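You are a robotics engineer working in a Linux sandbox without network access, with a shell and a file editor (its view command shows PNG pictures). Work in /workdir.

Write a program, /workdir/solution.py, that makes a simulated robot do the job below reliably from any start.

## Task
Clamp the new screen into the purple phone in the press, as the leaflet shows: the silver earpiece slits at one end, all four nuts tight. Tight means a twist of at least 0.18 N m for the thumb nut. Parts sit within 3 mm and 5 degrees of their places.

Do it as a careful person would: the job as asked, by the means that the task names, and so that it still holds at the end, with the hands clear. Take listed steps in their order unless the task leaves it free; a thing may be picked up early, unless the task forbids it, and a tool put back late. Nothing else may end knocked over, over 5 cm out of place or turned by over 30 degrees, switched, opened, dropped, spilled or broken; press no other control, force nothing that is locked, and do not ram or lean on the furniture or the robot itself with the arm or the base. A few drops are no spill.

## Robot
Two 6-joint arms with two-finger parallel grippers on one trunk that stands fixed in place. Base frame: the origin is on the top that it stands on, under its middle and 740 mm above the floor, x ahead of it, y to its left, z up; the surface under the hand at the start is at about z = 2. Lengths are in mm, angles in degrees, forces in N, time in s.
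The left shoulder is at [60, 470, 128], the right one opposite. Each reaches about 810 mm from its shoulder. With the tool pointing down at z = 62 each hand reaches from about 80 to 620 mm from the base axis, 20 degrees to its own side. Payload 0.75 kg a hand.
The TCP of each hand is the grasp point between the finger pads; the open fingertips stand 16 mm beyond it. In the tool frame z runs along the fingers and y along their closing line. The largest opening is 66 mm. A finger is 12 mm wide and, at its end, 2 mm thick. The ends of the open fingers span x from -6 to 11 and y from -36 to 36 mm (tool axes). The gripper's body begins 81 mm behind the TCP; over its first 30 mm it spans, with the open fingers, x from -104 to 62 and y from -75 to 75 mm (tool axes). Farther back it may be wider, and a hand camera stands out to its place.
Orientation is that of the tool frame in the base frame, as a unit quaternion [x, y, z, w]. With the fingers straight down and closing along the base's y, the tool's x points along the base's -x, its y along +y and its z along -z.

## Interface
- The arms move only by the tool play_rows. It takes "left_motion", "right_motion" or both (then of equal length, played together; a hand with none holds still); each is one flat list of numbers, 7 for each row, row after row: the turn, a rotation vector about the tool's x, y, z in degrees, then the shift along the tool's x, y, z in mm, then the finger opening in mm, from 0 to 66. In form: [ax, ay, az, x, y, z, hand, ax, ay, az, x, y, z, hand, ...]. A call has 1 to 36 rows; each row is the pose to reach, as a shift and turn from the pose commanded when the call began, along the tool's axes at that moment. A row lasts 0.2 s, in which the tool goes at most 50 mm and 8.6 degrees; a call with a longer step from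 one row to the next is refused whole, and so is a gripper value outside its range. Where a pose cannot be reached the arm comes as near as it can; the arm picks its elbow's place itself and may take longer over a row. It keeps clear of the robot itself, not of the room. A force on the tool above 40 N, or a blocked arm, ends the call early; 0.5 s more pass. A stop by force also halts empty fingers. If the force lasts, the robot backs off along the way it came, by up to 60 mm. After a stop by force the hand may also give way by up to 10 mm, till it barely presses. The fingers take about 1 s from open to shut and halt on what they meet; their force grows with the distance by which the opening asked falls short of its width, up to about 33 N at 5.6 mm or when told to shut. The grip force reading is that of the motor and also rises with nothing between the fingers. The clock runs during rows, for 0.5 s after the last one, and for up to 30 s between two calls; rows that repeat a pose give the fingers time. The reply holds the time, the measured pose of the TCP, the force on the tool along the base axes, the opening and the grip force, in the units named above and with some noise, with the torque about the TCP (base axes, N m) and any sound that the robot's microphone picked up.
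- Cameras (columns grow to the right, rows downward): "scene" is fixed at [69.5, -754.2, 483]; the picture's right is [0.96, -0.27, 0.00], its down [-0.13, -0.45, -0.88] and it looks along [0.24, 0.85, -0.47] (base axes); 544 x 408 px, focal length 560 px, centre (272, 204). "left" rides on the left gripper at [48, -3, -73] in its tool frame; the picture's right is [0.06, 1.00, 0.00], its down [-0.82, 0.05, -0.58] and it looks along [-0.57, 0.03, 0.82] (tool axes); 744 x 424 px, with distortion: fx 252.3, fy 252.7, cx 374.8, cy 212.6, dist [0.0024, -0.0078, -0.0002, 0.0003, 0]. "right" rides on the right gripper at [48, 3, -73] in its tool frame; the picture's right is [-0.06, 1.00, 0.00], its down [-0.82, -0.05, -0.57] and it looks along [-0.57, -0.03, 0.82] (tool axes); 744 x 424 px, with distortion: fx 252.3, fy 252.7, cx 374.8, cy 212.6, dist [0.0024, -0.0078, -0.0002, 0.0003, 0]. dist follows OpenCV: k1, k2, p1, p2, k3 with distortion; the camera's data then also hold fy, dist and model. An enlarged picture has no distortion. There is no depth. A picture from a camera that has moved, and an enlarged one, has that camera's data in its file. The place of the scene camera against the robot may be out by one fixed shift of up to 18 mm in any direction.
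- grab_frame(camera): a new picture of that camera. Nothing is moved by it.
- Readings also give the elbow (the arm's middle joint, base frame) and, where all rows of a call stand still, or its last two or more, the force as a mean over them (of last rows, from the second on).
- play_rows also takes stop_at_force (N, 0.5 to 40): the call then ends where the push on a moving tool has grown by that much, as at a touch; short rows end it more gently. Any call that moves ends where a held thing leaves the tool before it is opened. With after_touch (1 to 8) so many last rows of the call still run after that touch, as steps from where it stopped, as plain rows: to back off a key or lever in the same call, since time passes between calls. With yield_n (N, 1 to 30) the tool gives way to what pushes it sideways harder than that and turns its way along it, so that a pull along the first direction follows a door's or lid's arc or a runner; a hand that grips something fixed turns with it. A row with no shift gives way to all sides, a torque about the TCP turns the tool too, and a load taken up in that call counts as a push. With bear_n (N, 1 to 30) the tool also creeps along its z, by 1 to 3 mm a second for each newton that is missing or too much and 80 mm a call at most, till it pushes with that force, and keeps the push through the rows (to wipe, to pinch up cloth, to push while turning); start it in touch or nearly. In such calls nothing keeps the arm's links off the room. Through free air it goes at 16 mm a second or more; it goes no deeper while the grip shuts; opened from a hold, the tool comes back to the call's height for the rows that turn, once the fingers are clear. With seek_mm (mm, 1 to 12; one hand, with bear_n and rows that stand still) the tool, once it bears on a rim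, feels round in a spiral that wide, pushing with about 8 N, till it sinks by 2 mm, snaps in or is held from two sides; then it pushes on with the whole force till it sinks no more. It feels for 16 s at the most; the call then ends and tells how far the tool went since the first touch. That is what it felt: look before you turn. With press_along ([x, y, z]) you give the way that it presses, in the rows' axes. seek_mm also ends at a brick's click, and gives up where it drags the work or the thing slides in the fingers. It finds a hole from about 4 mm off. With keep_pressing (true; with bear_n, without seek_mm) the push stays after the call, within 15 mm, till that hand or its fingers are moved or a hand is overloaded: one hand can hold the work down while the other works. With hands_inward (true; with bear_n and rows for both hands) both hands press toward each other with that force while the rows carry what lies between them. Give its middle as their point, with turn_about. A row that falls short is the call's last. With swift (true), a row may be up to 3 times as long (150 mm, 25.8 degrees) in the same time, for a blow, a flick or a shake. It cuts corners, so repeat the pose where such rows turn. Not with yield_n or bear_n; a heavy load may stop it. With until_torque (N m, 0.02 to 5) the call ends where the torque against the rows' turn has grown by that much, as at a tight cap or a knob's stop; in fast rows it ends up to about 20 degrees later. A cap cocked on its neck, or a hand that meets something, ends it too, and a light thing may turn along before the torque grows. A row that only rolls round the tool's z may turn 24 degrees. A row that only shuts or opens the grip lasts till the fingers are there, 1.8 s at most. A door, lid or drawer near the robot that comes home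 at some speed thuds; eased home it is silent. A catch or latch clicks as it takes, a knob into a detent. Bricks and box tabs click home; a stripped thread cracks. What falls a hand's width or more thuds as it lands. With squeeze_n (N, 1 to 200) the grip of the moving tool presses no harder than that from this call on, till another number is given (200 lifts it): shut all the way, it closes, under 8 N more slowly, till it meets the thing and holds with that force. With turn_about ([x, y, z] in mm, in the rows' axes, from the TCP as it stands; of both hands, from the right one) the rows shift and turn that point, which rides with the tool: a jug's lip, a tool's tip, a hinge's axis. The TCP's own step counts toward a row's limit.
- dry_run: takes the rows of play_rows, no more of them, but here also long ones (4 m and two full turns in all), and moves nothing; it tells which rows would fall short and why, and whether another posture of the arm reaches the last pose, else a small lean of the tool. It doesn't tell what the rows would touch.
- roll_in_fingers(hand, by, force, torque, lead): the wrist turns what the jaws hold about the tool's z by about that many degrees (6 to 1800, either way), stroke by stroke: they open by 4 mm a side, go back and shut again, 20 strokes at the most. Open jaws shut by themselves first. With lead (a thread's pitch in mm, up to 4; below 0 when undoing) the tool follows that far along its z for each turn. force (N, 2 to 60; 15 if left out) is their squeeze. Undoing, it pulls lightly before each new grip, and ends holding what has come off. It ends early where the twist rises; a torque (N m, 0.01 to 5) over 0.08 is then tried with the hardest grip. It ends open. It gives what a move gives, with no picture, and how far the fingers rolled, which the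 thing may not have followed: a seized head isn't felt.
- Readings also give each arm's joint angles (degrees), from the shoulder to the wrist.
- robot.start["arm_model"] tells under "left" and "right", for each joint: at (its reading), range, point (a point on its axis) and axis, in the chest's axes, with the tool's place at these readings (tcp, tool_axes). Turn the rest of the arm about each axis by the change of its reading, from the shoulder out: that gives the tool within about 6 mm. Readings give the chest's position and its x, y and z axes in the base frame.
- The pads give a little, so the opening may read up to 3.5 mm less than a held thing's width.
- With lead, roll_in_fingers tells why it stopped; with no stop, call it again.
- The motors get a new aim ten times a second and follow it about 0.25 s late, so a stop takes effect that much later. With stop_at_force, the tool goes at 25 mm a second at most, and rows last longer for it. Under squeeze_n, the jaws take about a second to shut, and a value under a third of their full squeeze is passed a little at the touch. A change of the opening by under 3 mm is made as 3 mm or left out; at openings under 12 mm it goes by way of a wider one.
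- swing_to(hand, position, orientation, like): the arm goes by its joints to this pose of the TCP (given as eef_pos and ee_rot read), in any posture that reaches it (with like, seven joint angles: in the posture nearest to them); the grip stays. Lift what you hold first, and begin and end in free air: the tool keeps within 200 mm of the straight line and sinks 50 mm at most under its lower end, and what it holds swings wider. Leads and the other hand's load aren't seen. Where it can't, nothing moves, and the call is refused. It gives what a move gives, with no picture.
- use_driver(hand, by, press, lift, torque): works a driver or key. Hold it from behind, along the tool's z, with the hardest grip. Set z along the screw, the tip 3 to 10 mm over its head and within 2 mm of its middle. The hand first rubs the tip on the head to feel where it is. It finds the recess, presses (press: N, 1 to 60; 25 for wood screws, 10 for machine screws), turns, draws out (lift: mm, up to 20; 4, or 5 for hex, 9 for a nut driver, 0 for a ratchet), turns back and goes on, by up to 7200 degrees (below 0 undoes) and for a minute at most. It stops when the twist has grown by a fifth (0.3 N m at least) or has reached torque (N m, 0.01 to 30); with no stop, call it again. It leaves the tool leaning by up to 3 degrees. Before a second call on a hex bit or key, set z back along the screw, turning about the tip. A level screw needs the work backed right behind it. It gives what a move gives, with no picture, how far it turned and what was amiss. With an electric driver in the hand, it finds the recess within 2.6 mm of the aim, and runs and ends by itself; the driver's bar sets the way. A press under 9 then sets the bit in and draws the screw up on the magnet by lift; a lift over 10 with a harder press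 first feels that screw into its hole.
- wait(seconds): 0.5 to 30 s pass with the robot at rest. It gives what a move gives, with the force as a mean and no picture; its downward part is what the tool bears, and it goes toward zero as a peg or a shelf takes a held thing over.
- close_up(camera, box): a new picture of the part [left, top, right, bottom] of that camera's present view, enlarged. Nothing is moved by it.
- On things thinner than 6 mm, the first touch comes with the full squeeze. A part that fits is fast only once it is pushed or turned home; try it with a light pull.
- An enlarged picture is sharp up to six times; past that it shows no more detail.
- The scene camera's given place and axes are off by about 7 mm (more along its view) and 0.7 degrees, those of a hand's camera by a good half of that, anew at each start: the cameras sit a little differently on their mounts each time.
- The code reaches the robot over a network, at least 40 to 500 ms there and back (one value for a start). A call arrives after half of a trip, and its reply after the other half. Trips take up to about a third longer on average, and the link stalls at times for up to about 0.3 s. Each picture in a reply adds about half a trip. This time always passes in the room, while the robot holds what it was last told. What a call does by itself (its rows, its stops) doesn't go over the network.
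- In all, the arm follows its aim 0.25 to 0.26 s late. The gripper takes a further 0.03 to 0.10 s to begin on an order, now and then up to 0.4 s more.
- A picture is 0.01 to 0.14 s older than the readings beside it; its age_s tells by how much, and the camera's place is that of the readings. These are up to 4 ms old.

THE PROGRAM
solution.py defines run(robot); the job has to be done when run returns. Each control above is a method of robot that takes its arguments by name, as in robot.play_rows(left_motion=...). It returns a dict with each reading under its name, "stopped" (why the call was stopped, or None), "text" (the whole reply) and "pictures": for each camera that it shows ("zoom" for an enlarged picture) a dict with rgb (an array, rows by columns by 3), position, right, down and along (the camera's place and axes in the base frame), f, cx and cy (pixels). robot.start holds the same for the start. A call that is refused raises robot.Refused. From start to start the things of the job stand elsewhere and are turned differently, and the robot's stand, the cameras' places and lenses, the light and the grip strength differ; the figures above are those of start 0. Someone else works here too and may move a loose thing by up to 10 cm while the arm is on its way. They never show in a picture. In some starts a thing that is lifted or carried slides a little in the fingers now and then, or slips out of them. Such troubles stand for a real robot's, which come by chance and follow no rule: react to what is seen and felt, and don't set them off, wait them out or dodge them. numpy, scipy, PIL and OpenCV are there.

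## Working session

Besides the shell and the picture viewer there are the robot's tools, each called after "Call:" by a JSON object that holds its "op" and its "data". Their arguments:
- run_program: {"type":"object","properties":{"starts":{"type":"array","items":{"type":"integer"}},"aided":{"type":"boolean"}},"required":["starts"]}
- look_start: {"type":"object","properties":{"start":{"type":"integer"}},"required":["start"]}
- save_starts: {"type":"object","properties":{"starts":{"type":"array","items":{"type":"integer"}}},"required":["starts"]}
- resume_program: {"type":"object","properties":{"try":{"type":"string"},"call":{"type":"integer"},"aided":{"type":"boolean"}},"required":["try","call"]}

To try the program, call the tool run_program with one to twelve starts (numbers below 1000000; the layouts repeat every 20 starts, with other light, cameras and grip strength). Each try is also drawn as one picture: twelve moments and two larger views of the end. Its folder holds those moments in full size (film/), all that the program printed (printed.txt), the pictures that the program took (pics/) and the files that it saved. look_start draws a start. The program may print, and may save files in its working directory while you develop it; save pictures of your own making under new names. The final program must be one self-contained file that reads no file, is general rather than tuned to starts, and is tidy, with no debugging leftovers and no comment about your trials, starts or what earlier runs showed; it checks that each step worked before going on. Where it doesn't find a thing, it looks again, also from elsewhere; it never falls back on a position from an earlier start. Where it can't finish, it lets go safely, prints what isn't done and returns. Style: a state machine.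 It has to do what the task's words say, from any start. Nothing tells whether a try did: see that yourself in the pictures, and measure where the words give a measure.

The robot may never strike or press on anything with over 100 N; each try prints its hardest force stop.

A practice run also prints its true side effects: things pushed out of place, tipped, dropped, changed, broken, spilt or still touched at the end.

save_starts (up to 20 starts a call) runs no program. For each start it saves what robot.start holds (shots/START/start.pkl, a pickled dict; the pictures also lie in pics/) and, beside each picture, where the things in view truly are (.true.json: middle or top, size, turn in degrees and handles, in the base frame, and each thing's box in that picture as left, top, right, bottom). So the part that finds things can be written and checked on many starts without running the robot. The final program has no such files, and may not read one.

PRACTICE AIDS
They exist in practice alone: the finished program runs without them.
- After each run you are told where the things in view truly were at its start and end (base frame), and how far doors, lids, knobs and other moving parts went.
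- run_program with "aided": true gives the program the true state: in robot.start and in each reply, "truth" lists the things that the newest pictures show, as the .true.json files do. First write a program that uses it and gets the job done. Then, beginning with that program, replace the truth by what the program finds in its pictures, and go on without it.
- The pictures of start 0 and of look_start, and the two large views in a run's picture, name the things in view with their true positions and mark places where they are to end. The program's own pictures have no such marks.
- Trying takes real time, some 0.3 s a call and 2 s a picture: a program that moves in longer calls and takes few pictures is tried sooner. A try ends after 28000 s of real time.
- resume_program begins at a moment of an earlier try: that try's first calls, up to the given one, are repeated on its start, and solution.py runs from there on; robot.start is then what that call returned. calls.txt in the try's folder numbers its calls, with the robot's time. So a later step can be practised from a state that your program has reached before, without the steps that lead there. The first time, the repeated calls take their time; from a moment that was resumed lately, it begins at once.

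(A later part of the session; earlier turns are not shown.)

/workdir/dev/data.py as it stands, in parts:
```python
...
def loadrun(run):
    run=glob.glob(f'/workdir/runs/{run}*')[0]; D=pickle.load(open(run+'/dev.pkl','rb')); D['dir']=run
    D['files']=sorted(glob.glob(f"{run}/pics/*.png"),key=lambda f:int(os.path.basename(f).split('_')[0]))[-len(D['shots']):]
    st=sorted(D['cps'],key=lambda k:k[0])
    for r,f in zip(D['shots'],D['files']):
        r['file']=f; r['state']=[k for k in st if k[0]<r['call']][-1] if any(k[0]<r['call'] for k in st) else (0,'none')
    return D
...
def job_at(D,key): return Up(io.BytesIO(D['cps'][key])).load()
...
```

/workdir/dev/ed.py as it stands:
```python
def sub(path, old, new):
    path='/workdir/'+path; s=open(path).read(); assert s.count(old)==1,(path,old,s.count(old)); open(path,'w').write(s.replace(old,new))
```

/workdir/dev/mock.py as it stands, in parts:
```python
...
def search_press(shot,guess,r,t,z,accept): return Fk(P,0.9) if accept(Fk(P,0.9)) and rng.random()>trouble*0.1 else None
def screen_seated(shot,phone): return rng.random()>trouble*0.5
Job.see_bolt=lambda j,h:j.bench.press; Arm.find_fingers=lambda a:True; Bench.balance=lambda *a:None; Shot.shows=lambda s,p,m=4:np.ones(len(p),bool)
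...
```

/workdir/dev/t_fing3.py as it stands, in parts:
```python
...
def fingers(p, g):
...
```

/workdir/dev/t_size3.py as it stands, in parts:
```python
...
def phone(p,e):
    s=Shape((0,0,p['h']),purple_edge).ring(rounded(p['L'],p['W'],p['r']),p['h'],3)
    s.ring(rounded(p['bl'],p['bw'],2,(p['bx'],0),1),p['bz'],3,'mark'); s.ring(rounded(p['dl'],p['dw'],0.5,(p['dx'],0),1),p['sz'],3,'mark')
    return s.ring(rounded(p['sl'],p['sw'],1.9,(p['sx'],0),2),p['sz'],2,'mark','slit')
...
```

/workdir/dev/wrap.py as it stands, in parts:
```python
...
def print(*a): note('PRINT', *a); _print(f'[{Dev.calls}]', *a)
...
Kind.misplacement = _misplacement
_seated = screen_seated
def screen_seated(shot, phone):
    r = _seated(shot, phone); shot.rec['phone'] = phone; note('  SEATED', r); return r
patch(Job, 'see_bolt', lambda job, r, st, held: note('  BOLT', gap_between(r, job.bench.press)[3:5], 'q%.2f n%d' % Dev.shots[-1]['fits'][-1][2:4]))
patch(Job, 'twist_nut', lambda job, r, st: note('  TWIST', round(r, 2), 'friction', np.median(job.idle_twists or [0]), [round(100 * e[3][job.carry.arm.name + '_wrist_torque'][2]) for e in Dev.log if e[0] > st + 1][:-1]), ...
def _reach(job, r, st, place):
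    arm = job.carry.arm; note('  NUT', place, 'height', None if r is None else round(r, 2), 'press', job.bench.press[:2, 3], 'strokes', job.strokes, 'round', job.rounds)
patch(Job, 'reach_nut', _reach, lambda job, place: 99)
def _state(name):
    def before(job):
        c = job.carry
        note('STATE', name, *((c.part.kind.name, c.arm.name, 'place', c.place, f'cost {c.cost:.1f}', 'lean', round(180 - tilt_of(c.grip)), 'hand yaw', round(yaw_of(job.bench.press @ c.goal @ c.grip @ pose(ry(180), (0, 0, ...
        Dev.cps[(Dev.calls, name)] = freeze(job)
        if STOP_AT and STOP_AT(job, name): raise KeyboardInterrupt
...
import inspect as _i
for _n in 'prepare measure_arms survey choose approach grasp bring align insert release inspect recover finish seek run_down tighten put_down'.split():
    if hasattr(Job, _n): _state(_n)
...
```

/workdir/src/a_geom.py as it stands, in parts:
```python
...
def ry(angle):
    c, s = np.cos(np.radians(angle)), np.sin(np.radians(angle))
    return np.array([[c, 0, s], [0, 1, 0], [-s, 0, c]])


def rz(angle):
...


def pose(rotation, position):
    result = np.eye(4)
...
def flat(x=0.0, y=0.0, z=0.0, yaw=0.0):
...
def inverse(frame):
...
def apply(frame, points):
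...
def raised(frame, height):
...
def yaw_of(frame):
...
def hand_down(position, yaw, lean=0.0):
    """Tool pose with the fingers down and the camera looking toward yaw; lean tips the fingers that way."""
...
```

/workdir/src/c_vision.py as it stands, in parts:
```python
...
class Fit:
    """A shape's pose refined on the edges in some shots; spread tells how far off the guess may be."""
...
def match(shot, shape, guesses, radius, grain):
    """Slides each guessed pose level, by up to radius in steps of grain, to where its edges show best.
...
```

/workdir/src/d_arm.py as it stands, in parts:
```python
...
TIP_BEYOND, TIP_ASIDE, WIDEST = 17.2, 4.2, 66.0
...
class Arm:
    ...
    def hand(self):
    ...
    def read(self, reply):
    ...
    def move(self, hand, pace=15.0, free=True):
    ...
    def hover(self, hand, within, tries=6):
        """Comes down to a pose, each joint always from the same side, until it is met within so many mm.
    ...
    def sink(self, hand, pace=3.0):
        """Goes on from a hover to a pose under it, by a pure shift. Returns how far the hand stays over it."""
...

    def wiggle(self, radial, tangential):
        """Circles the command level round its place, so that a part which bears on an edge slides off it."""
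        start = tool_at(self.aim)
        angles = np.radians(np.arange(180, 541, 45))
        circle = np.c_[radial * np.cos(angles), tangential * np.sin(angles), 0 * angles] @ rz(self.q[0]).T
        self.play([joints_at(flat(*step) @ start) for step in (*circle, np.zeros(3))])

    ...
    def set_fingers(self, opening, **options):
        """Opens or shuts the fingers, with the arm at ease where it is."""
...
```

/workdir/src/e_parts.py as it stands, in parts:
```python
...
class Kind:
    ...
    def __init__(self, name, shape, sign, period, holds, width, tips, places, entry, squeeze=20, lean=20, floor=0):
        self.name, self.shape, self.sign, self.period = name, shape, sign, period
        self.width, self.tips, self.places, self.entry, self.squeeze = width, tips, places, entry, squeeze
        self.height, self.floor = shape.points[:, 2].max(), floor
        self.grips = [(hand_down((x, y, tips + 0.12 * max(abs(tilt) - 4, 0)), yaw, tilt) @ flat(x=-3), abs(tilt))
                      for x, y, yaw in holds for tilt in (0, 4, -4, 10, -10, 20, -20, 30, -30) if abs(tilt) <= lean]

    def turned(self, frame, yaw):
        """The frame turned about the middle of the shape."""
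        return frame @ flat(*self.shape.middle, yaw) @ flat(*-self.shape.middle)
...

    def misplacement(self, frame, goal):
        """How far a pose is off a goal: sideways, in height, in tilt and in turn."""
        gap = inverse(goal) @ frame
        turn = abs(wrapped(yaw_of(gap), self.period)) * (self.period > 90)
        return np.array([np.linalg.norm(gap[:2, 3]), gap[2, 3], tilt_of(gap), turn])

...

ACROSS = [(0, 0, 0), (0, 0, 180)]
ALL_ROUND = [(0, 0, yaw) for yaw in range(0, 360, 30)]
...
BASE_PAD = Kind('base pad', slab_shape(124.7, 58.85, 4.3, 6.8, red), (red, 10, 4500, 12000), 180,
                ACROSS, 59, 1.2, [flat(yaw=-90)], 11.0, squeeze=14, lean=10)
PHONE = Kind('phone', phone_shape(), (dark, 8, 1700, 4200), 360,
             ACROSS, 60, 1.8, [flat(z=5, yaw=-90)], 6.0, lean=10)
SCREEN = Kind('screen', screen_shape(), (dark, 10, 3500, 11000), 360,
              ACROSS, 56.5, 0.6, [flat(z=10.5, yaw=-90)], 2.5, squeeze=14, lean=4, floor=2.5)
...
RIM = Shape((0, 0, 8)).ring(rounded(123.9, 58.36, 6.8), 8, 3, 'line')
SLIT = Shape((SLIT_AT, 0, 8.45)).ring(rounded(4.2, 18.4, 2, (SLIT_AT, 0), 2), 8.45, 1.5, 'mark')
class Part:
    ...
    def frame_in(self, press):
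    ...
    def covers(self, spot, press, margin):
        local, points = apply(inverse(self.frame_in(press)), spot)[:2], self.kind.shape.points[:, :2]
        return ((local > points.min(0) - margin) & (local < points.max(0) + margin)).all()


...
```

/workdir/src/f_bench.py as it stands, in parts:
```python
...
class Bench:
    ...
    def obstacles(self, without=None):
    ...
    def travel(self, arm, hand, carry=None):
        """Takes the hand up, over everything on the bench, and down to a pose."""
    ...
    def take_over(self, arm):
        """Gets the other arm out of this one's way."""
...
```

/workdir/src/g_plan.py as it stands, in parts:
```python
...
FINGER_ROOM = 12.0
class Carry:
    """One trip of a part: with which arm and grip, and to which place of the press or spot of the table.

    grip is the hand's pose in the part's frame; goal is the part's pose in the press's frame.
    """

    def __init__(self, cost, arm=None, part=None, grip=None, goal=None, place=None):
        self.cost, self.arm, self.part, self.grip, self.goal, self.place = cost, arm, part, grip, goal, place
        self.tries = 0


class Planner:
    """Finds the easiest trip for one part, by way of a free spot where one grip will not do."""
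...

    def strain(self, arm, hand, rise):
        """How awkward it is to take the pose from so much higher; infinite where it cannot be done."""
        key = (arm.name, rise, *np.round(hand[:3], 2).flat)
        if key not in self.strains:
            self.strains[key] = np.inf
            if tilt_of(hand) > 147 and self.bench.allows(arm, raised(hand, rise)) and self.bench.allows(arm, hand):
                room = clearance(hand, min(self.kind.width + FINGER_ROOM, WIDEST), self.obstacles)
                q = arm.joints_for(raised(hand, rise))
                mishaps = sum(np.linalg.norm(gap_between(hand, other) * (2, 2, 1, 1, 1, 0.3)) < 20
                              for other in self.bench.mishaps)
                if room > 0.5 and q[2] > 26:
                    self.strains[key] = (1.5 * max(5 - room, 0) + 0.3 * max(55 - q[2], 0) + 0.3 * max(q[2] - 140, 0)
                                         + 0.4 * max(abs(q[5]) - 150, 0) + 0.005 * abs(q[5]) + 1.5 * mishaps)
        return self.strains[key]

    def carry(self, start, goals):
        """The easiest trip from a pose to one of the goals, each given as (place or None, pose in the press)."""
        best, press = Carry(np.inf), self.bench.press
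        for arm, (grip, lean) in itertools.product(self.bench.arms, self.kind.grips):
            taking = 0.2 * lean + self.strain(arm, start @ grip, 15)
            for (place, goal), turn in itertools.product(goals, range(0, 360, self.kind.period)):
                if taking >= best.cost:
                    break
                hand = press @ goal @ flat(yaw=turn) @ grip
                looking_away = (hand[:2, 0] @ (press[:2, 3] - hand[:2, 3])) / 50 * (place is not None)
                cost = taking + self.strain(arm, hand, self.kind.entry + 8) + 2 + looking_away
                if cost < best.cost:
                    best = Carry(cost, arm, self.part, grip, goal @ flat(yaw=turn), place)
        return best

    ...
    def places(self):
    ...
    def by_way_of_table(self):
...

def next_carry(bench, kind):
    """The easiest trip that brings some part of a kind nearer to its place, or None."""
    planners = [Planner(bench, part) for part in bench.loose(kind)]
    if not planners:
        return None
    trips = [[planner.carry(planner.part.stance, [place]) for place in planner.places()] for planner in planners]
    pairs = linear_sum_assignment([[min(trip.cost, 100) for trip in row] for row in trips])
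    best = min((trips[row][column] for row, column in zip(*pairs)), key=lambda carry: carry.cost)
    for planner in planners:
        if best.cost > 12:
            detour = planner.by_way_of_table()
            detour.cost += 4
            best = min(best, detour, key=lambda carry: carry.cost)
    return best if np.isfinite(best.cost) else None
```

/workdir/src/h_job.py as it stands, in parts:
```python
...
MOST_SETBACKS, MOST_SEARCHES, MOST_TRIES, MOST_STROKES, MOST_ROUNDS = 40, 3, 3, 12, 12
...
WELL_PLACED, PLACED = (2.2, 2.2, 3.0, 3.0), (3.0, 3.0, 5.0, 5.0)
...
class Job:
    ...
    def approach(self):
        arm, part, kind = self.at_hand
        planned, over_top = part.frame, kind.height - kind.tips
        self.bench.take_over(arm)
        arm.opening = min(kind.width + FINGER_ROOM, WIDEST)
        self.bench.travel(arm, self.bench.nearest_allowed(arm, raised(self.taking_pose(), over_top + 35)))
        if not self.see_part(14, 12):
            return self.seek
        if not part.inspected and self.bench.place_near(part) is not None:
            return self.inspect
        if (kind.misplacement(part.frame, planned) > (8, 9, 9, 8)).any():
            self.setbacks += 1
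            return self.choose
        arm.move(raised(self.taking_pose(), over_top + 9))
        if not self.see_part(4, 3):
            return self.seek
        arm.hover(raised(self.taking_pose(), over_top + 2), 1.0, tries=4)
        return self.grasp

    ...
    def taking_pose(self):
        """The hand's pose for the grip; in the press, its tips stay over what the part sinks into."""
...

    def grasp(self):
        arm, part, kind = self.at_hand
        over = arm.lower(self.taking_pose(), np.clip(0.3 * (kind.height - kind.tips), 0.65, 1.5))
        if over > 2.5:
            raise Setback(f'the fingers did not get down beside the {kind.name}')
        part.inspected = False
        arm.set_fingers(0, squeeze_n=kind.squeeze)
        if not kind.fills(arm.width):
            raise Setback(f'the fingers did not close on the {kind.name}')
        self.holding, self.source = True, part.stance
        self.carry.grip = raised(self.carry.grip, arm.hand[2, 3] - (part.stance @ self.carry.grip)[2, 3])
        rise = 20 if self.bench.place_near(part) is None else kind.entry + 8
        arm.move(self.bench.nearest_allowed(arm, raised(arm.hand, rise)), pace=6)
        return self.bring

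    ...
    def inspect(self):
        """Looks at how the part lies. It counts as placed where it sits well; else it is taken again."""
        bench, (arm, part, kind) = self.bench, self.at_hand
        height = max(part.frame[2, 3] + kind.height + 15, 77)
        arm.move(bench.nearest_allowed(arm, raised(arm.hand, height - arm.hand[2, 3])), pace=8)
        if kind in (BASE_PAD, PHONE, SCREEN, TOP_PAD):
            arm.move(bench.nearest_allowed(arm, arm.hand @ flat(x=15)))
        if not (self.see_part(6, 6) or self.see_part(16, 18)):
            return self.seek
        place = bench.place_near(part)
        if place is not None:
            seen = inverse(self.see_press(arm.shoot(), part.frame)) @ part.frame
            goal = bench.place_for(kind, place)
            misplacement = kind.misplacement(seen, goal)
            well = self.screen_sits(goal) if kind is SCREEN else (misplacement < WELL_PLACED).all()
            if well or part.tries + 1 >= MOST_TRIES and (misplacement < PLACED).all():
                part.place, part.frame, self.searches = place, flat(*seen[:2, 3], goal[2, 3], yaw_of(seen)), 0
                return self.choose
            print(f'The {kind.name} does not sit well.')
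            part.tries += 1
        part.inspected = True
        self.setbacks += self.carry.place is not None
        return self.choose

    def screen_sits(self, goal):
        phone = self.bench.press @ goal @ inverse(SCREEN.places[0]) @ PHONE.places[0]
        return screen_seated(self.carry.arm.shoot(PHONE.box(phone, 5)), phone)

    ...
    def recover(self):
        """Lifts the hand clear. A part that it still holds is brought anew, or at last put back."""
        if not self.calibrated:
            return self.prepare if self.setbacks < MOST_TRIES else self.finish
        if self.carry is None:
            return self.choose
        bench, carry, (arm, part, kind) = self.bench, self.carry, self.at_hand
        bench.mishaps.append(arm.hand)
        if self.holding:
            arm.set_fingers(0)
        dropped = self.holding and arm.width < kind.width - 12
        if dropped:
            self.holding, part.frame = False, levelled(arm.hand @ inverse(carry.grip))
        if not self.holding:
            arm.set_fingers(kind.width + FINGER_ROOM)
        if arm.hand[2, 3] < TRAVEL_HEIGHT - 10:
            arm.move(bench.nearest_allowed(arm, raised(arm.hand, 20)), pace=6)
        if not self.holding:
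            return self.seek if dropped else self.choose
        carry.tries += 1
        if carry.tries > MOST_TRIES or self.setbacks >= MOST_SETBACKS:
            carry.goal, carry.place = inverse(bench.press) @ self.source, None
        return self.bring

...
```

```bash
cd /workdir/dev && python3 - <<'E'
from ed import sub
sub('src/d_arm.py','''    def wiggle(self, radial, tangential):''','''    def rub(self, hand, shift):
        """Sinks from a hover until something near the pose holds the hand up, and slides on it by a shift."""
        for depth in np.arange(2, 10, 1.5):
            if self.sink(raised(hand, -depth)) > 2.5:
                break
        aim, goal = raised(hand, -depth), self.hand[:2, 3] + shift
        for _ in range(6):
            if np.linalg.norm(goal - self.hand[:2, 3]) > 0.8:
                aim = flat(*(goal - self.hand[:2, 3])) @ aim
                self.sink(aim)

    def wiggle(self, radial, tangential):''')
sub('src/e_parts.py','''def screen_seated(shot, phone):
    """Whether the phone's rim shows all along the screen, with the screen's slit at its place within it."""
    rim = Fit([shot], RIM, phone, (0.3, 0.3, 1, 2, 2, 0.5), reaches=(10, 6, 4, 2))
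    slit = Fit([shot], SLIT, rim.frame, (0.01, 0.01, 0.01, 3, 3, 0.01))
    offset = (inverse(rim.frame) @ slit.frame)[:2, 3]
    return rim.quality > 0.75 and slit.quality > 0.7 and (np.abs(offset) < (1.4, 0.9)).all()''',
'''def screen_seat(shot, phone):
    """Whether the screen lies within the phone's rim, and else the shift that should bring it there."""
    rim = Fit([shot], RIM, phone, (0.3, 0.3, 1, 2, 2, 0.5), reaches=(10, 6, 4, 2))
    slit = Fit([shot], SLIT, match(shot, SLIT, [rim.frame], 10, 0.4)[0][1], (0.01, 0.01, 0.01, 3, 3, 0.01))
    offset = (inverse(rim.frame) @ slit.frame)[:2, 3] + (0.5, 0)
    seated = rim.quality > 0.8 and slit.quality > 0.7 and (np.abs(offset) < (1.2, 0.9)).all()
    return seated, -phone[:2, :2] @ (offset + 1.5 * np.sign(offset))''')
sub('src/e_parts.py','''        self.grips = [(hand_down((x, y, tips + 0.12 * max(abs(tilt) - 4, 0)), yaw, tilt) @ flat(x=-3), abs(tilt))
                      for x, y, yaw in holds for tilt in (0, 4, -4, 10, -10, 20, -20, 30, -30) if abs(tilt) <= lean]
''','''        self.grips = [(hand_down((x, y, tips + 0.12 * max(abs(tilt) - 4, 0)), yaw, tilt) @ flat(x=-3),
                       0.2 * abs(tilt) + 4 * (abs(x) > 10))
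                      for x, y, yaw in holds for tilt in (0, 4, -4, 10, -10, 20, -20, 30, -30) if abs(tilt) <= lean]
        self.touches = [hand_down((*shape.middle[:2], self.height), yaw) @ flat(x=-TIP_ASIDE) for yaw in range(0, 360, 45)]
''')
sub('src/e_parts.py','ACROSS = [(0, 0, 0), (0, 0, 180)]','ACROSS = [(x, 0, yaw) for x in (0, 25, -25) for yaw in (0, 180)]')
sub('src/e_parts.py',"6.0, lean=10)","6.0, squeeze=30, lean=10)")
sub('src/g_plan.py','''    grip is the hand's pose in the part's frame; goal is the part's pose in the press's frame.
    """

    def __init__(self, cost, arm=None, part=None, grip=None, goal=None, place=None):
        self.cost, self.arm, self.part, self.grip, self.goal, self.place = cost, arm, part, grip, goal, place
        self.tries = 0
''','''    grip is the hand's pose in the part's frame; goal is the part's pose in the press's frame.
    With a shift, the part is not lifted but dragged that far.
    """

    def __init__(self, cost, arm=None, part=None, grip=None, goal=None, place=None, shift=None):
        self.cost, self.arm, self.part, self.grip, self.goal, self.place = cost, arm, part, grip, goal, place
        self.shift, self.tries = shift, 0
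''')
sub('src/g_plan.py','''        for arm, (grip, lean) in itertools.product(self.bench.arms, self.kind.grips):
            taking = 0.2 * lean + self.strain(arm, start @ grip, 15)
''','''        for arm, (grip, oddness) in itertools.product(self.bench.arms, self.kind.grips):
            taking = oddness + self.strain(arm, start @ grip, 15)
''')
sub('src/g_plan.py','''

def next_carry(bench, kind):''','''
    def drag(self, shift):
        """The easiest way to drag the part by a shift."""
        start, best = self.part.stance, Carry(np.inf)
        for arm, touch in itertools.product(self.bench.arms, self.kind.touches):
            cost = sum(self.strain(arm, flat(*step) @ start @ touch, 15, 0) for step in (0 * shift, shift))
            best = min(best, Carry(cost, arm, self.part, touch, shift=shift), key=lambda carry: carry.cost)
        return best

    def by_dragging(self):
        """The easiest drag that gets the part away from what hinders the fingers."""
        start, best = self.part.stance, Carry(np.inf)
        local = apply(inverse(start), self.obstacles)
        beside = self.obstacles[(local[:, 2] > 2) & (local[:, 2] < 40) & ~self.kind.spans(local, 0)]
        for bearing in range(0, 360, 30):
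            for distance in (10, 20, 35, 50):
                shift = rz(bearing)[:2, 0] * distance
                if self.kind.spans(apply(inverse(flat(*shift) @ start), beside), 0).any():
                    break
                drag, moved = self.drag(shift), flat(*shift) @ start
                taking = min(oddness + self.strain(arm, moved @ grip, 15)
                             for arm in self.bench.arms for grip, oddness in self.kind.grips)
                drag.cost += distance / 10 + min(self.carry(moved, self.places()).cost, taking + 15)
                best = min(best, drag, key=lambda carry: carry.cost)
        return best


def next_carry(bench, kind):''')
sub('src/g_plan.py','''    def strain(self, arm, hand, rise):
        """How awkward it is to take the pose from so much higher; infinite where it cannot be done."""
        key = (arm.name, rise, *np.round(hand[:3], 2).flat)
''','''    def strain(self, arm, hand, rise, gap=WIDEST):
        """How awkward it is to take the pose from so much higher; infinite where it cannot be done."""
        key = (arm.name, rise, gap, *np.round(hand[:3], 2).flat)
''')
sub('src/g_plan.py','min(self.kind.width + FINGER_ROOM, WIDEST), self.obstacles)','min(self.kind.width + FINGER_ROOM, gap), self.obstacles)')
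sub('src/g_plan.py','''    for planner in planners:
        if best.cost > 12:
            detour = planner.by_way_of_table()
            detour.cost += 4
''','''    for (way_round, extra), planner in itertools.product(((Planner.by_way_of_table, 4), (Planner.by_dragging, 16)), planners):
        if best.cost > extra + 8:
            detour = way_round(planner)
            detour.cost += extra
''')
sub('src/e_parts.py','''    def misplacement(self, frame, goal):''','''    def spans(self, points, margin):
        """Which points, given in the part's frame, lie over or under it."""
        outline = self.shape.points[:, :2]
        return ((points[..., :2] > outline.min(0) - margin) & (points[..., :2] < outline.max(0) + margin)).all(-1)

    def misplacement(self, frame, goal):''')
sub('src/e_parts.py','''        local, points = apply(inverse(self.frame_in(press)), spot)[:2], self.kind.shape.points[:, :2]
        return ((local > points.min(0) - margin) & (local < points.max(0) + margin)).all()
''','''        return self.kind.spans(apply(inverse(self.frame_in(press)), spot), margin)
''')
sub('src/h_job.py','''        arm.move(raised(self.taking_pose(), over_top + 9))
''','''        if self.carry.shift is not None:
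            return self.drag
        arm.move(raised(self.taking_pose(), over_top + 9))
''')
sub('src/h_job.py','''    def grasp(self):
''','''    def drag(self):
        """Slides the part with the shut fingertips pressed on its top."""
        arm, part, kind = self.at_hand
        touch = part.stance @ self.carry.grip
        arm.set_fingers(0)
        self.bench.travel(arm, raised(touch, 12))
        arm.hover(raised(touch, 4), 1.5, tries=2)
        arm.rub(touch, self.carry.shift)
        arm.move(raised(arm.hand, 15), pace=5)
        arm.set_fingers(kind.width + 8)
        part.frame, part.inspected = flat(*self.carry.shift) @ part.frame, False
        self.setbacks += 1
        return self.inspect

    def grasp(self):
''')
sub('src/h_job.py','''            well = self.screen_sits(goal) if kind is SCREEN else (misplacement < WELL_PLACED).all()
            if well or part.tries + 1 >= MOST_TRIES and (misplacement < PLACED).all():
''','''            well, shift = self.see_seat(goal) if kind is SCREEN else ((misplacement < WELL_PLACED).all(), None)
            if well or part.tries >= (2 + 5 * (kind is SCREEN)) and (misplacement < PLACED).all():
''')
sub('src/h_job.py','''            part.tries += 1
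        part.inspected = True
''','''            part.tries += 1
            nudge = Planner(bench, part).drag(shift) if kind is SCREEN and part.tries % 5 else Carry(np.inf)
            if np.isfinite(nudge.cost) and self.setbacks < MOST_SETBACKS:
                self.carry = nudge
                return self.drag
        part.inspected = True
''')
sub('src/h_job.py','''    def screen_sits(self, goal):''','''    def see_seat(self, goal):''')
sub('src/h_job.py','return screen_seated(self','return screen_seat(self')
sub('src/h_job.py','''        arm.set_fingers(0)
        self.bench.travel(arm, raised(touch, 12))
''','''        self.bench.take_over(arm)
        self.bench.travel(arm, raised(touch, 12))
        arm.set_fingers(0)
''')
s=open('wrap.py').read().replace('_seated = screen_seated','_seated = screen_seat').replace('def screen_seated','def screen_seat').replace('tighten put_down','tighten put_down drag')
s=s.replace("'hand yaw', round(yaw_of(job.bench.press @ c.goal @ c.grip @ pose(ry(180), (0, 0, 0)))))","'shift', c.shift, 'at', c.grip[:2, 3])")
open('wrap.py','w').write(s)
s=open('mock.py').read().replace('def screen_seated(shot,phone): return rng.random()>trouble*0.5','def screen_seat(shot,phone): return rng.random()>trouble*0.5,rng.normal(size=2)*2').replace('screen_seated','screen_seat'); open('mock.py','w').write(s)
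E
cat > t_drag.py <<'E'
from data import *
import time
D=loadrun('029_start34'); job=job_at(D,(197,'choose')); B=job.bench
t=time.time(); c=next_carry(B,BASE_PAD); print(c.cost,c.arm.name,c.shift,c.place,c.grip[:3,3],time.time()-t)
E
python3 t_drag.py; python3 mock.py 7 3 1 | tail -8 | cut -c1-200
```

```text
26.6355143609486 left [25.  43.3] None [ 2.97 -2.97  4.3 ] 1.9731519222259521
The pressure plate does not sit well.
Setback in approach: the left arm was stopped: force
The thumb nut does not sit well.
Setback in grasp: the fingers did not close on the thumb nut
The thumb nut is not where it should be.
Not done: 1 x thumb nut to place, 2 x thumb nut to tighten.
calls 555 t 1143 setbacks 11
thumb nut known [(array([ 46., -32.,  41.]), 3), (array([-46., -32.,  41.]), 2), (array([-46.,  32.,  41.]), 1), (array([250., 165.,  18.]), None)] true [array([246.,  98.,  59.]), array([250., 165., 
```

```bash
cd /workdir && ls && wc -l src/*.py && cat build.py && ls runs 2>/dev/null | tail -20
```

```text
build.py
dev
exp
pics
runs
shots
solution.py
src
src_bak_026
src_bak_ctx
start0
tmp
   99 src/a_geom.py
   89 src/b_shapes.py
  194 src/c_vision.py
  308 src/d_arm.py
  237 src/e_parts.py
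  226 src/f_bench.py
  126 src/g_plan.py
  476 src/h_job.py
 1755 total
"""build.py [final] | [resume RUN CALL STATE] [set 'python code'] [exp file]"""
import sys, glob, pickle, base64, zlib
src = '\n\n'.join(open(f).read().rstrip('\n') + '\n' for f in sorted(glob.glob('/workdir/src/*.py')))
a = sys.argv[1:]
if a[:1] != ['final']:
    settings = ''
    while a:
        if a[0] == 'resume':
            d = glob.glob(f'/workdir/runs/{a[1]}*')[0]; cps = pickle.load(open(d + '/dev.pkl', 'rb'))['cps']
            key = next(k for k in cps if k[0] == int(a[2]) and (k[1] == a[3] or not any(j == (int(a[2]), a[3]) for j in cps)))
            log = pickle.load(open(d + '/dev.pkl', 'rb'))['log']; last = [r for c, n, kw, r in log if c <= key[0] and 'left_eef_pos' in r][-1]
            settings += f'RESUME.append(({key[0]}, {a[3]!r}, {base64.b64encode(zlib.compress(cps[key]))!r}, {last["left_eef_pos"] + last["right_eef_pos"] + [last["t"]]!r}))\n'; print(d, key); a = a[4:]
        elif a[0] == 'set': settings += a[1] + '\n'; a = a[2:]
        elif a[0] == 'exp': settings += open(a[1]).read() + '\n'; a = a[2:]
    src += open('/workdir/dev/wrap.py').read().replace('#SETTINGS', settings)
compile(src, 'solution.py', 'exec'); open('/workdir/solution.py', 'w').write(src); print(len(src.splitlines()), 'lines')
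026_start20
026_start21
026_start22
026_start23
026_start24
026_start25
026_start26
026_start27
026_start28
026_start29
026_start30
026_start31
027_start30
028_start30
029_start32
029_start33
029_start34
029_start36
029_start37
029_start38
```

```bash
cd /workdir && cat src/h_job.py
```

```text
# ---------------------------------------------------------------------------------------------
# The job
# ---------------------------------------------------------------------------------------------

MOST_SETBACKS, MOST_SEARCHES, MOST_TRIES, MOST_STROKES, MOST_ROUNDS = 40, 3, 3, 12, 12

# Views of the press for an arm's calibration: bearing from the shoulder's side, distance, height.
PRESS_VIEWS = ((0, 150, 260), (0, 215, 140), (55, 150, 150), (125, 70, 150), (0, 60, 125), (-55, 140, 150), (-125, 70, 190))
SURVEY_SPOTS = ((-20, 240), (150, 240), (160, 60), (160, -90), (150, -230), (-20, -230), (-90, 0))

# Limits to a part's misplacement: what is aimed at, and what the task allows.
WELL_PLACED, PLACED = (2.2, 2.2, 3.0, 3.0), (3.0, 3.0, 5.0, 5.0)

CROSSWISE, NUT_GAP, WOUND_BACK, WOUND_UP = (0, 2, 1, 3), 38.0, -150.0, 165.0
# Twists in N m: where running down ends, what counts as tight with a margin, and what is aimed at.
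SNUG_TWIST, TIGHT_TWIST, FULL_TWIST = 0.12, 0.22, 0.25


class Job:
    """The state machine. Each state is a method that returns the next one, or None at the end."""

    def __init__(self, robot):
        self.robot = robot
        self.arms = [Arm(robot, 'left'), Arm(robot, 'right')]
        self.bench = Bench(self.arms, flat(250, 60, PRESS_TOP))
        self.calibrated, self.setbacks, self.searches = False, 0, 0
        self.carry, self.holding, self.target, self.source = None, False, None, None
        self.strokes, self.run_down_nuts, self.idle_twists = 0, set(), []
        self.rounds, self.tight_rounds = 0, np.zeros(len(BOLTS), int)

    def run(self, state=None):
        state = state or self.prepare
        while state:
            try:
                state = state()
            except (Setback, self.robot.Refused) as trouble:
                print(f'Setback in {state.__name__}: {trouble}')
                self.setbacks += 1
                state = self.recover if self.setbacks < MOST_SETBACKS + 5 else None
        self.report()

    @property
    def at_hand(self):
        """The arm at work, the part that it deals with and that part's kind."""
        return self.carry.arm, self.carry.part, self.carry.part.kind

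    # Getting to know the bench

    def prepare(self):
        for arm in self.arms:
            arm.errors = np.zeros(len(ERROR_SPREAD))
            arm.follow(np.linspace(arm.q, arm.joints_for(self.bench.resting_pose(arm)), 12)[1:])
        for arm in self.arms:
            for opening in (40, 60, 24, 50):
                arm.set_fingers(opening)
                if arm.find_fingers():
                    break
            else:
                raise Setback(f'the {arm.name} camera does not show the fingers')
        return self.measure_arms

    def measure_arms(self):
        """Looks at the press from all round with each arm, and learns the arms' errors from that."""
        bench, sightings = self.bench, []
        for arm in self.arms:
            bench.take_over(arm)
            arm.opening, overviews, found = WIDEST, [], 0
            for bearing, distance, height in PRESS_VIEWS:
                self.view_press(arm, bearing, distance, height if found else 260)
                sighting = self.sight_press(arm, *((30, 4, 12) if found else (60 if sightings else 160, 12, 24)))
                if sighting:
                    sightings.append(sighting)
                    found += 1
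                    bench.set_station(calibrate(self.arms, sightings, bench.press))
                if height > 180:
                    overviews.append(arm.shoot())
            if found < 5:
                raise Setback(f'the {arm.name} camera has not seen the press often enough')
            bench.balance(arm, overviews)
        self.calibrated = True
        return self.survey

    def view_press(self, arm, bearing, distance, height):
        """Goes to a view of the press, less far round it where the arm is too short or has no room."""
        centre = self.bench.origin
        lean = np.clip(np.degrees(np.arctan2(distance + 40, height + 70)) - 20, -15, 25)
        for share in (1, 0.85, 0.7, 0.55):
            toward = np.degrees(np.arctan2(*(centre - arm.shoulder)[1::-1])) + share * bearing * arm.side
            hand = hand_down(centre + rz(toward) @ (-distance, 0, height), toward, lean)
            if arm.reaches(hand) and clearance(hand, WIDEST, self.bench.obstacles()) > 10:
                break
        self.bench.travel(arm, self.bench.nearest_allowed(arm, hand))

    def sight_press(self, arm, radius, turn, rise):
        """A sighting of the press for the calibration, or None."""
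        corners = list(itertools.product((-70 - radius, 70 + radius), (-100 - radius, 100 + radius), (0,)))
        shot = arm.shoot(apply(self.bench.press, corners))
        fit = search_press(shot, self.bench.press, radius, turn, rise,
                           lambda fit: fit.quality > 0.75 and fit.count > 70 and fit.share('line') > 0.5)
        if fit is None:
            return None
        doubt = np.linalg.inv(fit.information + 1e-6 * np.eye(6)) + np.diag([0.04] * 3 + [0.2] * 3) ** 2
        return arm, arm.q, inverse(shot.camera) @ fit.frame, np.linalg.cholesky(np.linalg.inv(doubt)).T

    def survey(self):
        """Looks over the bench until all parts are known, each time from other sides."""
        for spot in SURVEY_SPOTS:
            if self.bench.missing(*LEAFLET_ORDER):
                self.bench.look_over(self.bench.origin + (*spot, 0), (0, 70, -70)[self.searches % 3])
        self.bench.disturbed = True
        self.searches += 1
        return self.choose

    def seek(self):
        """Forgets the part at hand, which is not where it should be, and looks for it round there."""
        bench, (_, part, kind) = self.bench, self.at_hand
        print(f'The {kind.name} is not where it should be.')
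        spot = apply(part.frame_in(bench.press), kind.shape.middle)
        spot[2] = min(spot[2], 40)
        bench.parts.remove(part)
        self.carry, self.setbacks = None, self.setbacks + 1
        for turn in (0, 90):
            if bench.missing(kind):
                bench.look_over(spot, turn)
            if bench.missing(kind):
                bench.identify(bench.nearer_arm(spot), (kind,), spot, 10 + 0.6 * kind.shape.radius)
        return self.choose

    # One trip of a part

    def choose(self):
        """Picks the next thing to do, in the leaflet's order."""
        kind = next((kind for kind in LEAFLET_ORDER if self.bench.open_places(kind)), None)
        self.carry = None
        if self.setbacks >= MOST_SETBACKS:
            return self.finish
        if kind is None:
            return self.run_down
        if self.bench.missing(kind) and self.searches < MOST_SEARCHES:
            return self.survey
        self.carry = next_carry(self.bench, kind)
        return self.approach if self.carry else self.finish

    def approach(self):
        arm, part, kind = self.at_hand
        planned, over_top = part.frame, kind.height - kind.tips
        self.bench.take_over(arm)
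        arm.opening = min(kind.width + FINGER_ROOM, WIDEST)
        self.bench.travel(arm, self.bench.nearest_allowed(arm, raised(self.taking_pose(), over_top + 35)))
        if not self.see_part(14, 12):
            return self.seek
        if not part.inspected and self.bench.place_near(part) is not None:
            return self.inspect
        if (kind.misplacement(part.frame, planned) > (8, 9, 9, 8)).any():
            self.setbacks += 1
            return self.choose
        if self.carry.shift is not None:
            return self.drag
        arm.move(raised(self.taking_pose(), over_top + 9))
        if not self.see_part(4, 3):
            return self.seek
        arm.hover(raised(self.taking_pose(), over_top + 2), 1.0, tries=4)
        return self.grasp

    def see_part(self, radius, turn):
        """Finds the part anew within radius and turn of where it lay. Returns whether it is there."""
        arm, part, kind = self.at_hand
        shot = arm.shoot(kind.box(part.frame, radius + 4))
        shot.solids = PRESS.solids_at(self.bench.press) + self.bench.solids(without=part)
        fit = locate(shot, kind, part.frame, radius, turn)
        if fit.quality > 0.5:
            part.frame = fit.frame
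        return fit.quality > 0.5

    def taking_pose(self):
        """The hand's pose for the grip; in the press, its tips stay over what the part sinks into."""
        _, part, kind = self.at_hand
        hand = part.stance @ self.carry.grip
        if kind.floor and self.bench.place_near(part) is not None:
            return raised(hand, max(PRESS_TOP + kind.places[0][2, 3] + kind.floor + 0.6 - hand[2, 3], 0))
        return hand

    def drag(self):
        """Slides the part with the shut fingertips pressed on its top."""
        arm, part, kind = self.at_hand
        touch = part.stance @ self.carry.grip
        self.bench.take_over(arm)
        self.bench.travel(arm, raised(touch, 12))
        arm.set_fingers(0)
        arm.hover(raised(touch, 4), 1.5, tries=2)
        arm.rub(touch, self.carry.shift)
        arm.move(raised(arm.hand, 15), pace=5)
        arm.set_fingers(kind.width + 8)
        part.frame, part.inspected = flat(*self.carry.shift) @ part.frame, False
        self.setbacks += 1
        return self.inspect

    def grasp(self):
        arm, part, kind = self.at_hand
        over = arm.lower(self.taking_pose(), np.clip(0.3 * (kind.height - kind.tips), 0.65, 1.5))
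        if over > 2.5:
            raise Setback(f'the fingers did not get down beside the {kind.name}')
        part.inspected = False
        arm.set_fingers(0, squeeze_n=kind.squeeze)
        if not kind.fills(arm.width):
            raise Setback(f'the fingers did not close on the {kind.name}')
        self.holding, self.source = True, part.stance
        self.carry.grip = raised(self.carry.grip, arm.hand[2, 3] - (part.stance @ self.carry.grip)[2, 3])
        rise = 20 if self.bench.place_near(part) is None else kind.entry + 8
        arm.move(self.bench.nearest_allowed(arm, raised(arm.hand, rise)), pace=6)
        return self.bring

    def bring(self):
        arm, _, kind = self.at_hand
        self.target = self.bench.press @ self.carry.goal @ self.carry.grip
        over = raised(self.target, 14 + kind.entry * (self.carry.place is not None))
        if kind in (SPACER, NUT) and self.carry.place is not None:
            over = flat(*-16 * unit(over[:2, 0])) @ over
        self.bench.travel(arm, self.bench.nearest_allowed(arm, over), self.carry)
        return self.put_down if self.carry.place is None else self.align

    def put_down(self):
        """Sets the part on a spot outside the press."""
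        self.carry.arm.hover(raised(self.target, 5), 2.0, tries=2)
        self.carry.arm.sink(raised(self.target, -1.5), pace=2)
        return self.release

    def align(self):
        """Brings the part right over its place, by what the camera shows of it and of the press."""
        arm, _, kind = self.at_hand
        on_bolt = kind in (SPACER, NUT)
        for first, within in ((True, 1.0), (False, 0.5)):
            held = self.see_grip(0 if first else 1.5)
            if first or not on_bolt:
                press = self.see_press(arm.shoot(gap=kind.width), held)
            if first and on_bolt:
                press = self.see_bolt(held)
            self.target = press @ self.carry.goal @ self.carry.grip
            if np.linalg.norm(gap_between(self.target, arm.hand)[3:5]) > 30:
                raise Setback('the press has moved')
            arm.hover(raised(self.target, kind.entry + 2.5), within)
        return self.insert

    def see_grip(self, least):
        """Finds how the part lies in the fingers, where it may have slid or swung. Returns its pose.

        A change of less than `least` mm is put down to the picture.
        """
        arm, _, kind = self.at_hand
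        known, fits = arm.hand @ inverse(self.carry.grip), []
        looks = kind.squashed(arm.width + 0.8) if kind is TOP_PAD else kind
        for radius, swings, slides in ((5, (0,), (0,)), (15, (0, 8, -8, 16, -16), (0, 4, 8))):
            if not any(fit.quality > 0.65 for fit in fits):
                shot = arm.shoot(kind.box(known, radius + 1), gap=kind.width)
                fits += [locate(shot, looks, arm.hand @ pose(ry(swing), slide * UP) @ inverse(self.carry.grip),
                                radius, 0, (2, 2, 2, 2, 2, 2)) for swing in swings for slide in slides]
        best = max(fits, key=lambda fit: fit.quality)
        if best.quality < 0.5:
            raise Setback(f'the {kind.name} is not seen in the fingers')
        seen = best.frame @ flat(yaw=-yaw_of(inverse(known) @ best.frame) * (kind in (SPACER, NUT)))
        if np.abs(gap_between(seen, known) * (0.5, 0.5, 0.5, 1, 1, 1)).max() > least:
            self.carry.grip = inverse(seen) @ arm.hand
        return arm.hand @ inverse(self.carry.grip)

    def see_bolt(self, held):
        """The press's pose, shifted so that the bolt for the part at hand stands where a close look shows it."""
        arm, _, kind = self.at_hand
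        bolt = self.bench.press @ flat(*BOLTS[self.carry.place])
        shot = arm.shoot(apply(bolt, BOLT.points), gap=kind.width)
        shot.solids = kind.shape.solids_at(held, 0.5)
        fit = Fit([shot], BOLT, match(shot, BOLT, [bolt], 6, 0.25)[0][1], (0.01, 0.01, 0.01, 2, 2, 0.05), reaches=(4, 2))
        return flat(*(fit.frame - bolt)[:2, 3] * (fit.quality > 0.55 and fit.count > 20)) @ self.bench.press

    def see_press(self, shot, frame):
        """The press's pose as a shot shows it, behind the part at hand in the given pose."""
        bench, (_, part, kind) = self.bench, self.at_hand
        shot.solids = bench.solids(without=part, margin=1) + kind.shape.solids_at(frame, 1.5)
        fit = locate_press(shot, bench.press)
        if fit.quality < 0.5:
            shot.solids = kind.shape.solids_at(frame, 1.5)
            fit = search_press(shot, bench.press, 110, 20, 0, lambda fit: fit.share('top') > 0.75
                               and fit.spread.max() < 0.8 and abs(fit.frame[2, 3] - PRESS_TOP) < 2.5)
        if fit is None:
            raise Setback('the press is not seen where it stood')
        bench.press = flat(*fit.frame[:2, 3], PRESS_TOP, yaw_of(fit.frame))
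        return fit.frame

    def insert(self):
        """Lowers the part into what guides it and then home, with a wiggle where it catches."""
        arm, _, kind = self.at_hand
        home = max(kind.floor - self.carry.grip[2, 3], 0)
        for height in [kind.entry - 3.5] * (kind.entry > 5) + [home]:
            level = raised(self.target, height)
            arm.sink(raised(level, -1.5), pace=2)
            for sizes in ((1.5, 2), (2.5, 4), None):
                if arm.hand[2, 3] - level[2, 3] < (1.0 if height > home else min(0.55 * kind.entry, 2.5)):
                    break
                if sizes is None or kind is SCREEN:
                    raise Setback(f'the {kind.name} does not go in')
                arm.wiggle(*sizes)
        side, _, _, turn = kind.misplacement(*(hand @ inverse(self.carry.grip) for hand in (arm.hand, self.target)))
        if kind is SCREEN and self.carry.tries < MOST_TRIES and side + 0.7 * turn > 0.7:
            self.carry.tries += 1
            arm.move(raised(arm.hand, 8), pace=4)
            return self.align
        return self.release

    def release(self):
        arm, part, kind = self.at_hand
        arm.set_fingers(kind.width + 8)
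        self.holding, part.frame = False, arm.hand @ inverse(self.carry.grip)
        return self.inspect

    def inspect(self):
        """Looks at how the part lies. It counts as placed where it sits well; else it is taken again."""
        bench, (arm, part, kind) = self.bench, self.at_hand
        height = max(part.frame[2, 3] + kind.height + 15, 77)
        arm.move(bench.nearest_allowed(arm, raised(arm.hand, height - arm.hand[2, 3])), pace=8)
        if kind in (BASE_PAD, PHONE, SCREEN, TOP_PAD):
            arm.move(bench.nearest_allowed(arm, arm.hand @ flat(x=15)))
        if not (self.see_part(6, 6) or self.see_part(16, 18)):
            return self.seek
        place = bench.place_near(part)
        if place is not None:
            seen = inverse(self.see_press(arm.shoot(), part.frame)) @ part.frame
            goal = bench.place_for(kind, place)
            misplacement = kind.misplacement(seen, goal)
            well, shift = self.see_seat(goal) if kind is SCREEN else ((misplacement < WELL_PLACED).all(), None)
            if well or part.tries >= (2 + 5 * (kind is SCREEN)) and (misplacement < PLACED).all():
                part.place, part.frame, self.searches = place, flat(*seen[:2, 3], goal[2, 3], yaw_of(seen)), 0
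                return self.choose
            print(f'The {kind.name} does not sit well.')
            part.tries += 1
            nudge = Planner(bench, part).drag(shift) if kind is SCREEN and part.tries % 5 else Carry(np.inf)
            if np.isfinite(nudge.cost) and self.setbacks < MOST_SETBACKS:
                self.carry = nudge
                return self.drag
        part.inspected = True
        self.setbacks += self.carry.place is not None
        return self.choose

    def see_seat(self, goal):
        phone = self.bench.press @ goal @ inverse(SCREEN.places[0]) @ PHONE.places[0]
        return screen_seat(self.carry.arm.shoot(PHONE.box(phone, 5)), phone)

    # The nuts

    def run_down(self):
        """Gives the next nut one stroke, until each is just on its spacer."""
        place = next((place for place in CROSSWISE if place not in self.run_down_nuts), None)
        if place is None:
            return self.tighten
        if self.strokes >= MOST_STROKES:
            return self.finish
        height = self.reach_nut(place)
        if height is None:
            return self.seek
        arm, wanted, turned, snug = self.carry.arm, 360 * (height - 0.1) / PITCH, 0, False
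        if wanted > 45:
            start = self.grip_nut(NUT.squeeze)
            snug = arm.roll(min(wanted, WOUND_UP - start), dip=0.7, until_torque=SNUG_TWIST)
            turned = arm.q[5] - start
            self.idle_twists += [arm.twist] * (not snug)
            self.let_go_nut()
        self.strokes += 1
        if turned > wanted - 110 or snug and height - PITCH * turned / 360 < 2.5:
            self.run_down_nuts.add(place)
            self.strokes = 0
        return self.run_down

    def tighten(self):
        """One crosswise round over the nuts. They are done when all are tight in two rounds running."""
        self.rounds += 1
        for place in CROSSWISE:
            if self.reach_nut(place) is None:
                return self.seek
            self.tight_rounds[place] = (self.tight_rounds[place] + 1) * (self.twist_nut() > TIGHT_TWIST)
        return self.finish if self.tight_rounds.min() >= 2 or self.rounds >= MOST_ROUNDS else self.tighten

    def twist_nut(self):
        """Turns the nut in small steps, a quarter turn at most. Returns the most twist that it stood."""
        arm, most = self.carry.arm, 0
        self.grip_nut(200)
        centre, friction = arm.hand[:2, 3], np.median(self.idle_twists or [arm.twist + SNUG_TWIST])
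        for _ in range(9):
            arm.roll(10, pace=6)
            twist = arm.twist - friction
            most = max(most, twist)
            slipping = most > TIGHT_TWIST and twist < most - 0.06 or np.linalg.norm(arm.hand[:2, 3] - centre) > 3
            if most > FULL_TWIST or slipping:
                break
        self.let_go_nut()
        return most

    def reach_nut(self, place):
        """Brings the open fingers round a nut. Returns how far it is over its seat, or None if it is gone."""
        bench, arm = self.bench, self.bench.nearer_arm(self.bench.press[:3, 3])
        nut = next(part for part in bench.parts if part.kind is NUT and part.place == place)
        self.carry, guess = Carry(0, arm, nut), nut.frame_in(bench.press)
        if np.linalg.norm(arm.hand[:3, 3] - guess[:3, 3]) > 14:
            bench.take_over(arm)
            arm.opening = NUT_GAP
            bench.travel(arm, raised(self.turning_pose(guess), 30))
        for radius in (4, 22):
            fit = locate(arm.shoot(NUT.box(guess, radius + 4)), NUT, guess, radius, 15, (2, 2, 3, 3, 3, 4))
            height = fit.frame[2, 3] - PRESS_TOP - NUT_SEAT
            if fit.quality > 0.55 and height > -5:
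                bench.press = flat(*(fit.frame[:2, 3] - guess[:2, 3])) @ bench.press
                nut.frame = flat(*nut.frame[:2, 3], NUT_SEAT + height)
                arm.hover(self.turning_pose(fit.frame), 1.0, tries=3)
                return height
        self.run_down_nuts.discard(place)
        return None

    def turning_pose(self, nut):
        """The hand's pose round a nut: deep, square to its flats, and with the wrist wound back."""
        hands = [hand_down(nut[:3, 3] - 6.5 * UP, yaw_of(nut) + yaw) for yaw in range(0, 360, NUT.period)]
        return min(hands, key=lambda hand: abs(self.carry.arm.joints_for(hand)[5] - WOUND_BACK))

    def grip_nut(self, squeeze):
        """Shuts the fingers on the nut. Returns the wrist's angle."""
        arm = self.carry.arm
        arm.set_fingers(0, squeeze_n=squeeze)
        if not NUT.fills(arm.width):
            raise Setback('the fingers have no hold on the thumb nut')
        return arm.q[5]

    def let_go_nut(self):
        """Opens the fingers and winds the wrist back."""
        arm = self.carry.arm
        arm.set_fingers(NUT_GAP)
        back = NUT.period * round((arm.q[5] - WOUND_BACK) / NUT.period)
        if back and arm.roll(-back):
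            raise Setback('the open fingers met something while winding back')

    # Setbacks, and the end

    def recover(self):
        """Lifts the hand clear. A part that it still holds is brought anew, or at last put back."""
        if not self.calibrated:
            return self.prepare if self.setbacks < MOST_TRIES else self.finish
        if self.carry is None:
            return self.choose
        bench, carry, (arm, part, kind) = self.bench, self.carry, self.at_hand
        bench.mishaps.append(arm.hand)
        if self.holding:
            arm.set_fingers(0)
        dropped = self.holding and arm.width < kind.width - 12
        if dropped:
            self.holding, part.frame = False, levelled(arm.hand @ inverse(carry.grip))
        if not self.holding:
            arm.set_fingers(kind.width + FINGER_ROOM)
        if arm.hand[2, 3] < TRAVEL_HEIGHT - 10:
            arm.move(bench.nearest_allowed(arm, raised(arm.hand, 20)), pace=6)
        if not self.holding:
            return self.seek if dropped else self.choose
        carry.tries += 1
        if carry.tries > MOST_TRIES or self.setbacks >= MOST_SETBACKS:
            carry.goal, carry.place = inverse(bench.press) @ self.source, None
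        return self.bring

    def finish(self):
        self.carry = None
        for arm in self.arms:
            self.bench.park(arm)

    def report(self):
        undone = [f'{len(self.bench.open_places(kind))} x {kind.name} to place'
                  for kind in LEAFLET_ORDER if self.bench.open_places(kind)]
        slack = (self.tight_rounds == 0).sum()
        undone += [f'{slack} x {NUT.name} to tighten'] if slack else []
        print('Not done: ' + ', '.join(undone) + '.' if undone else 'Done: the screen is clamped and all four nuts are tight.')


def run(robot):
    Job(robot).run()
```

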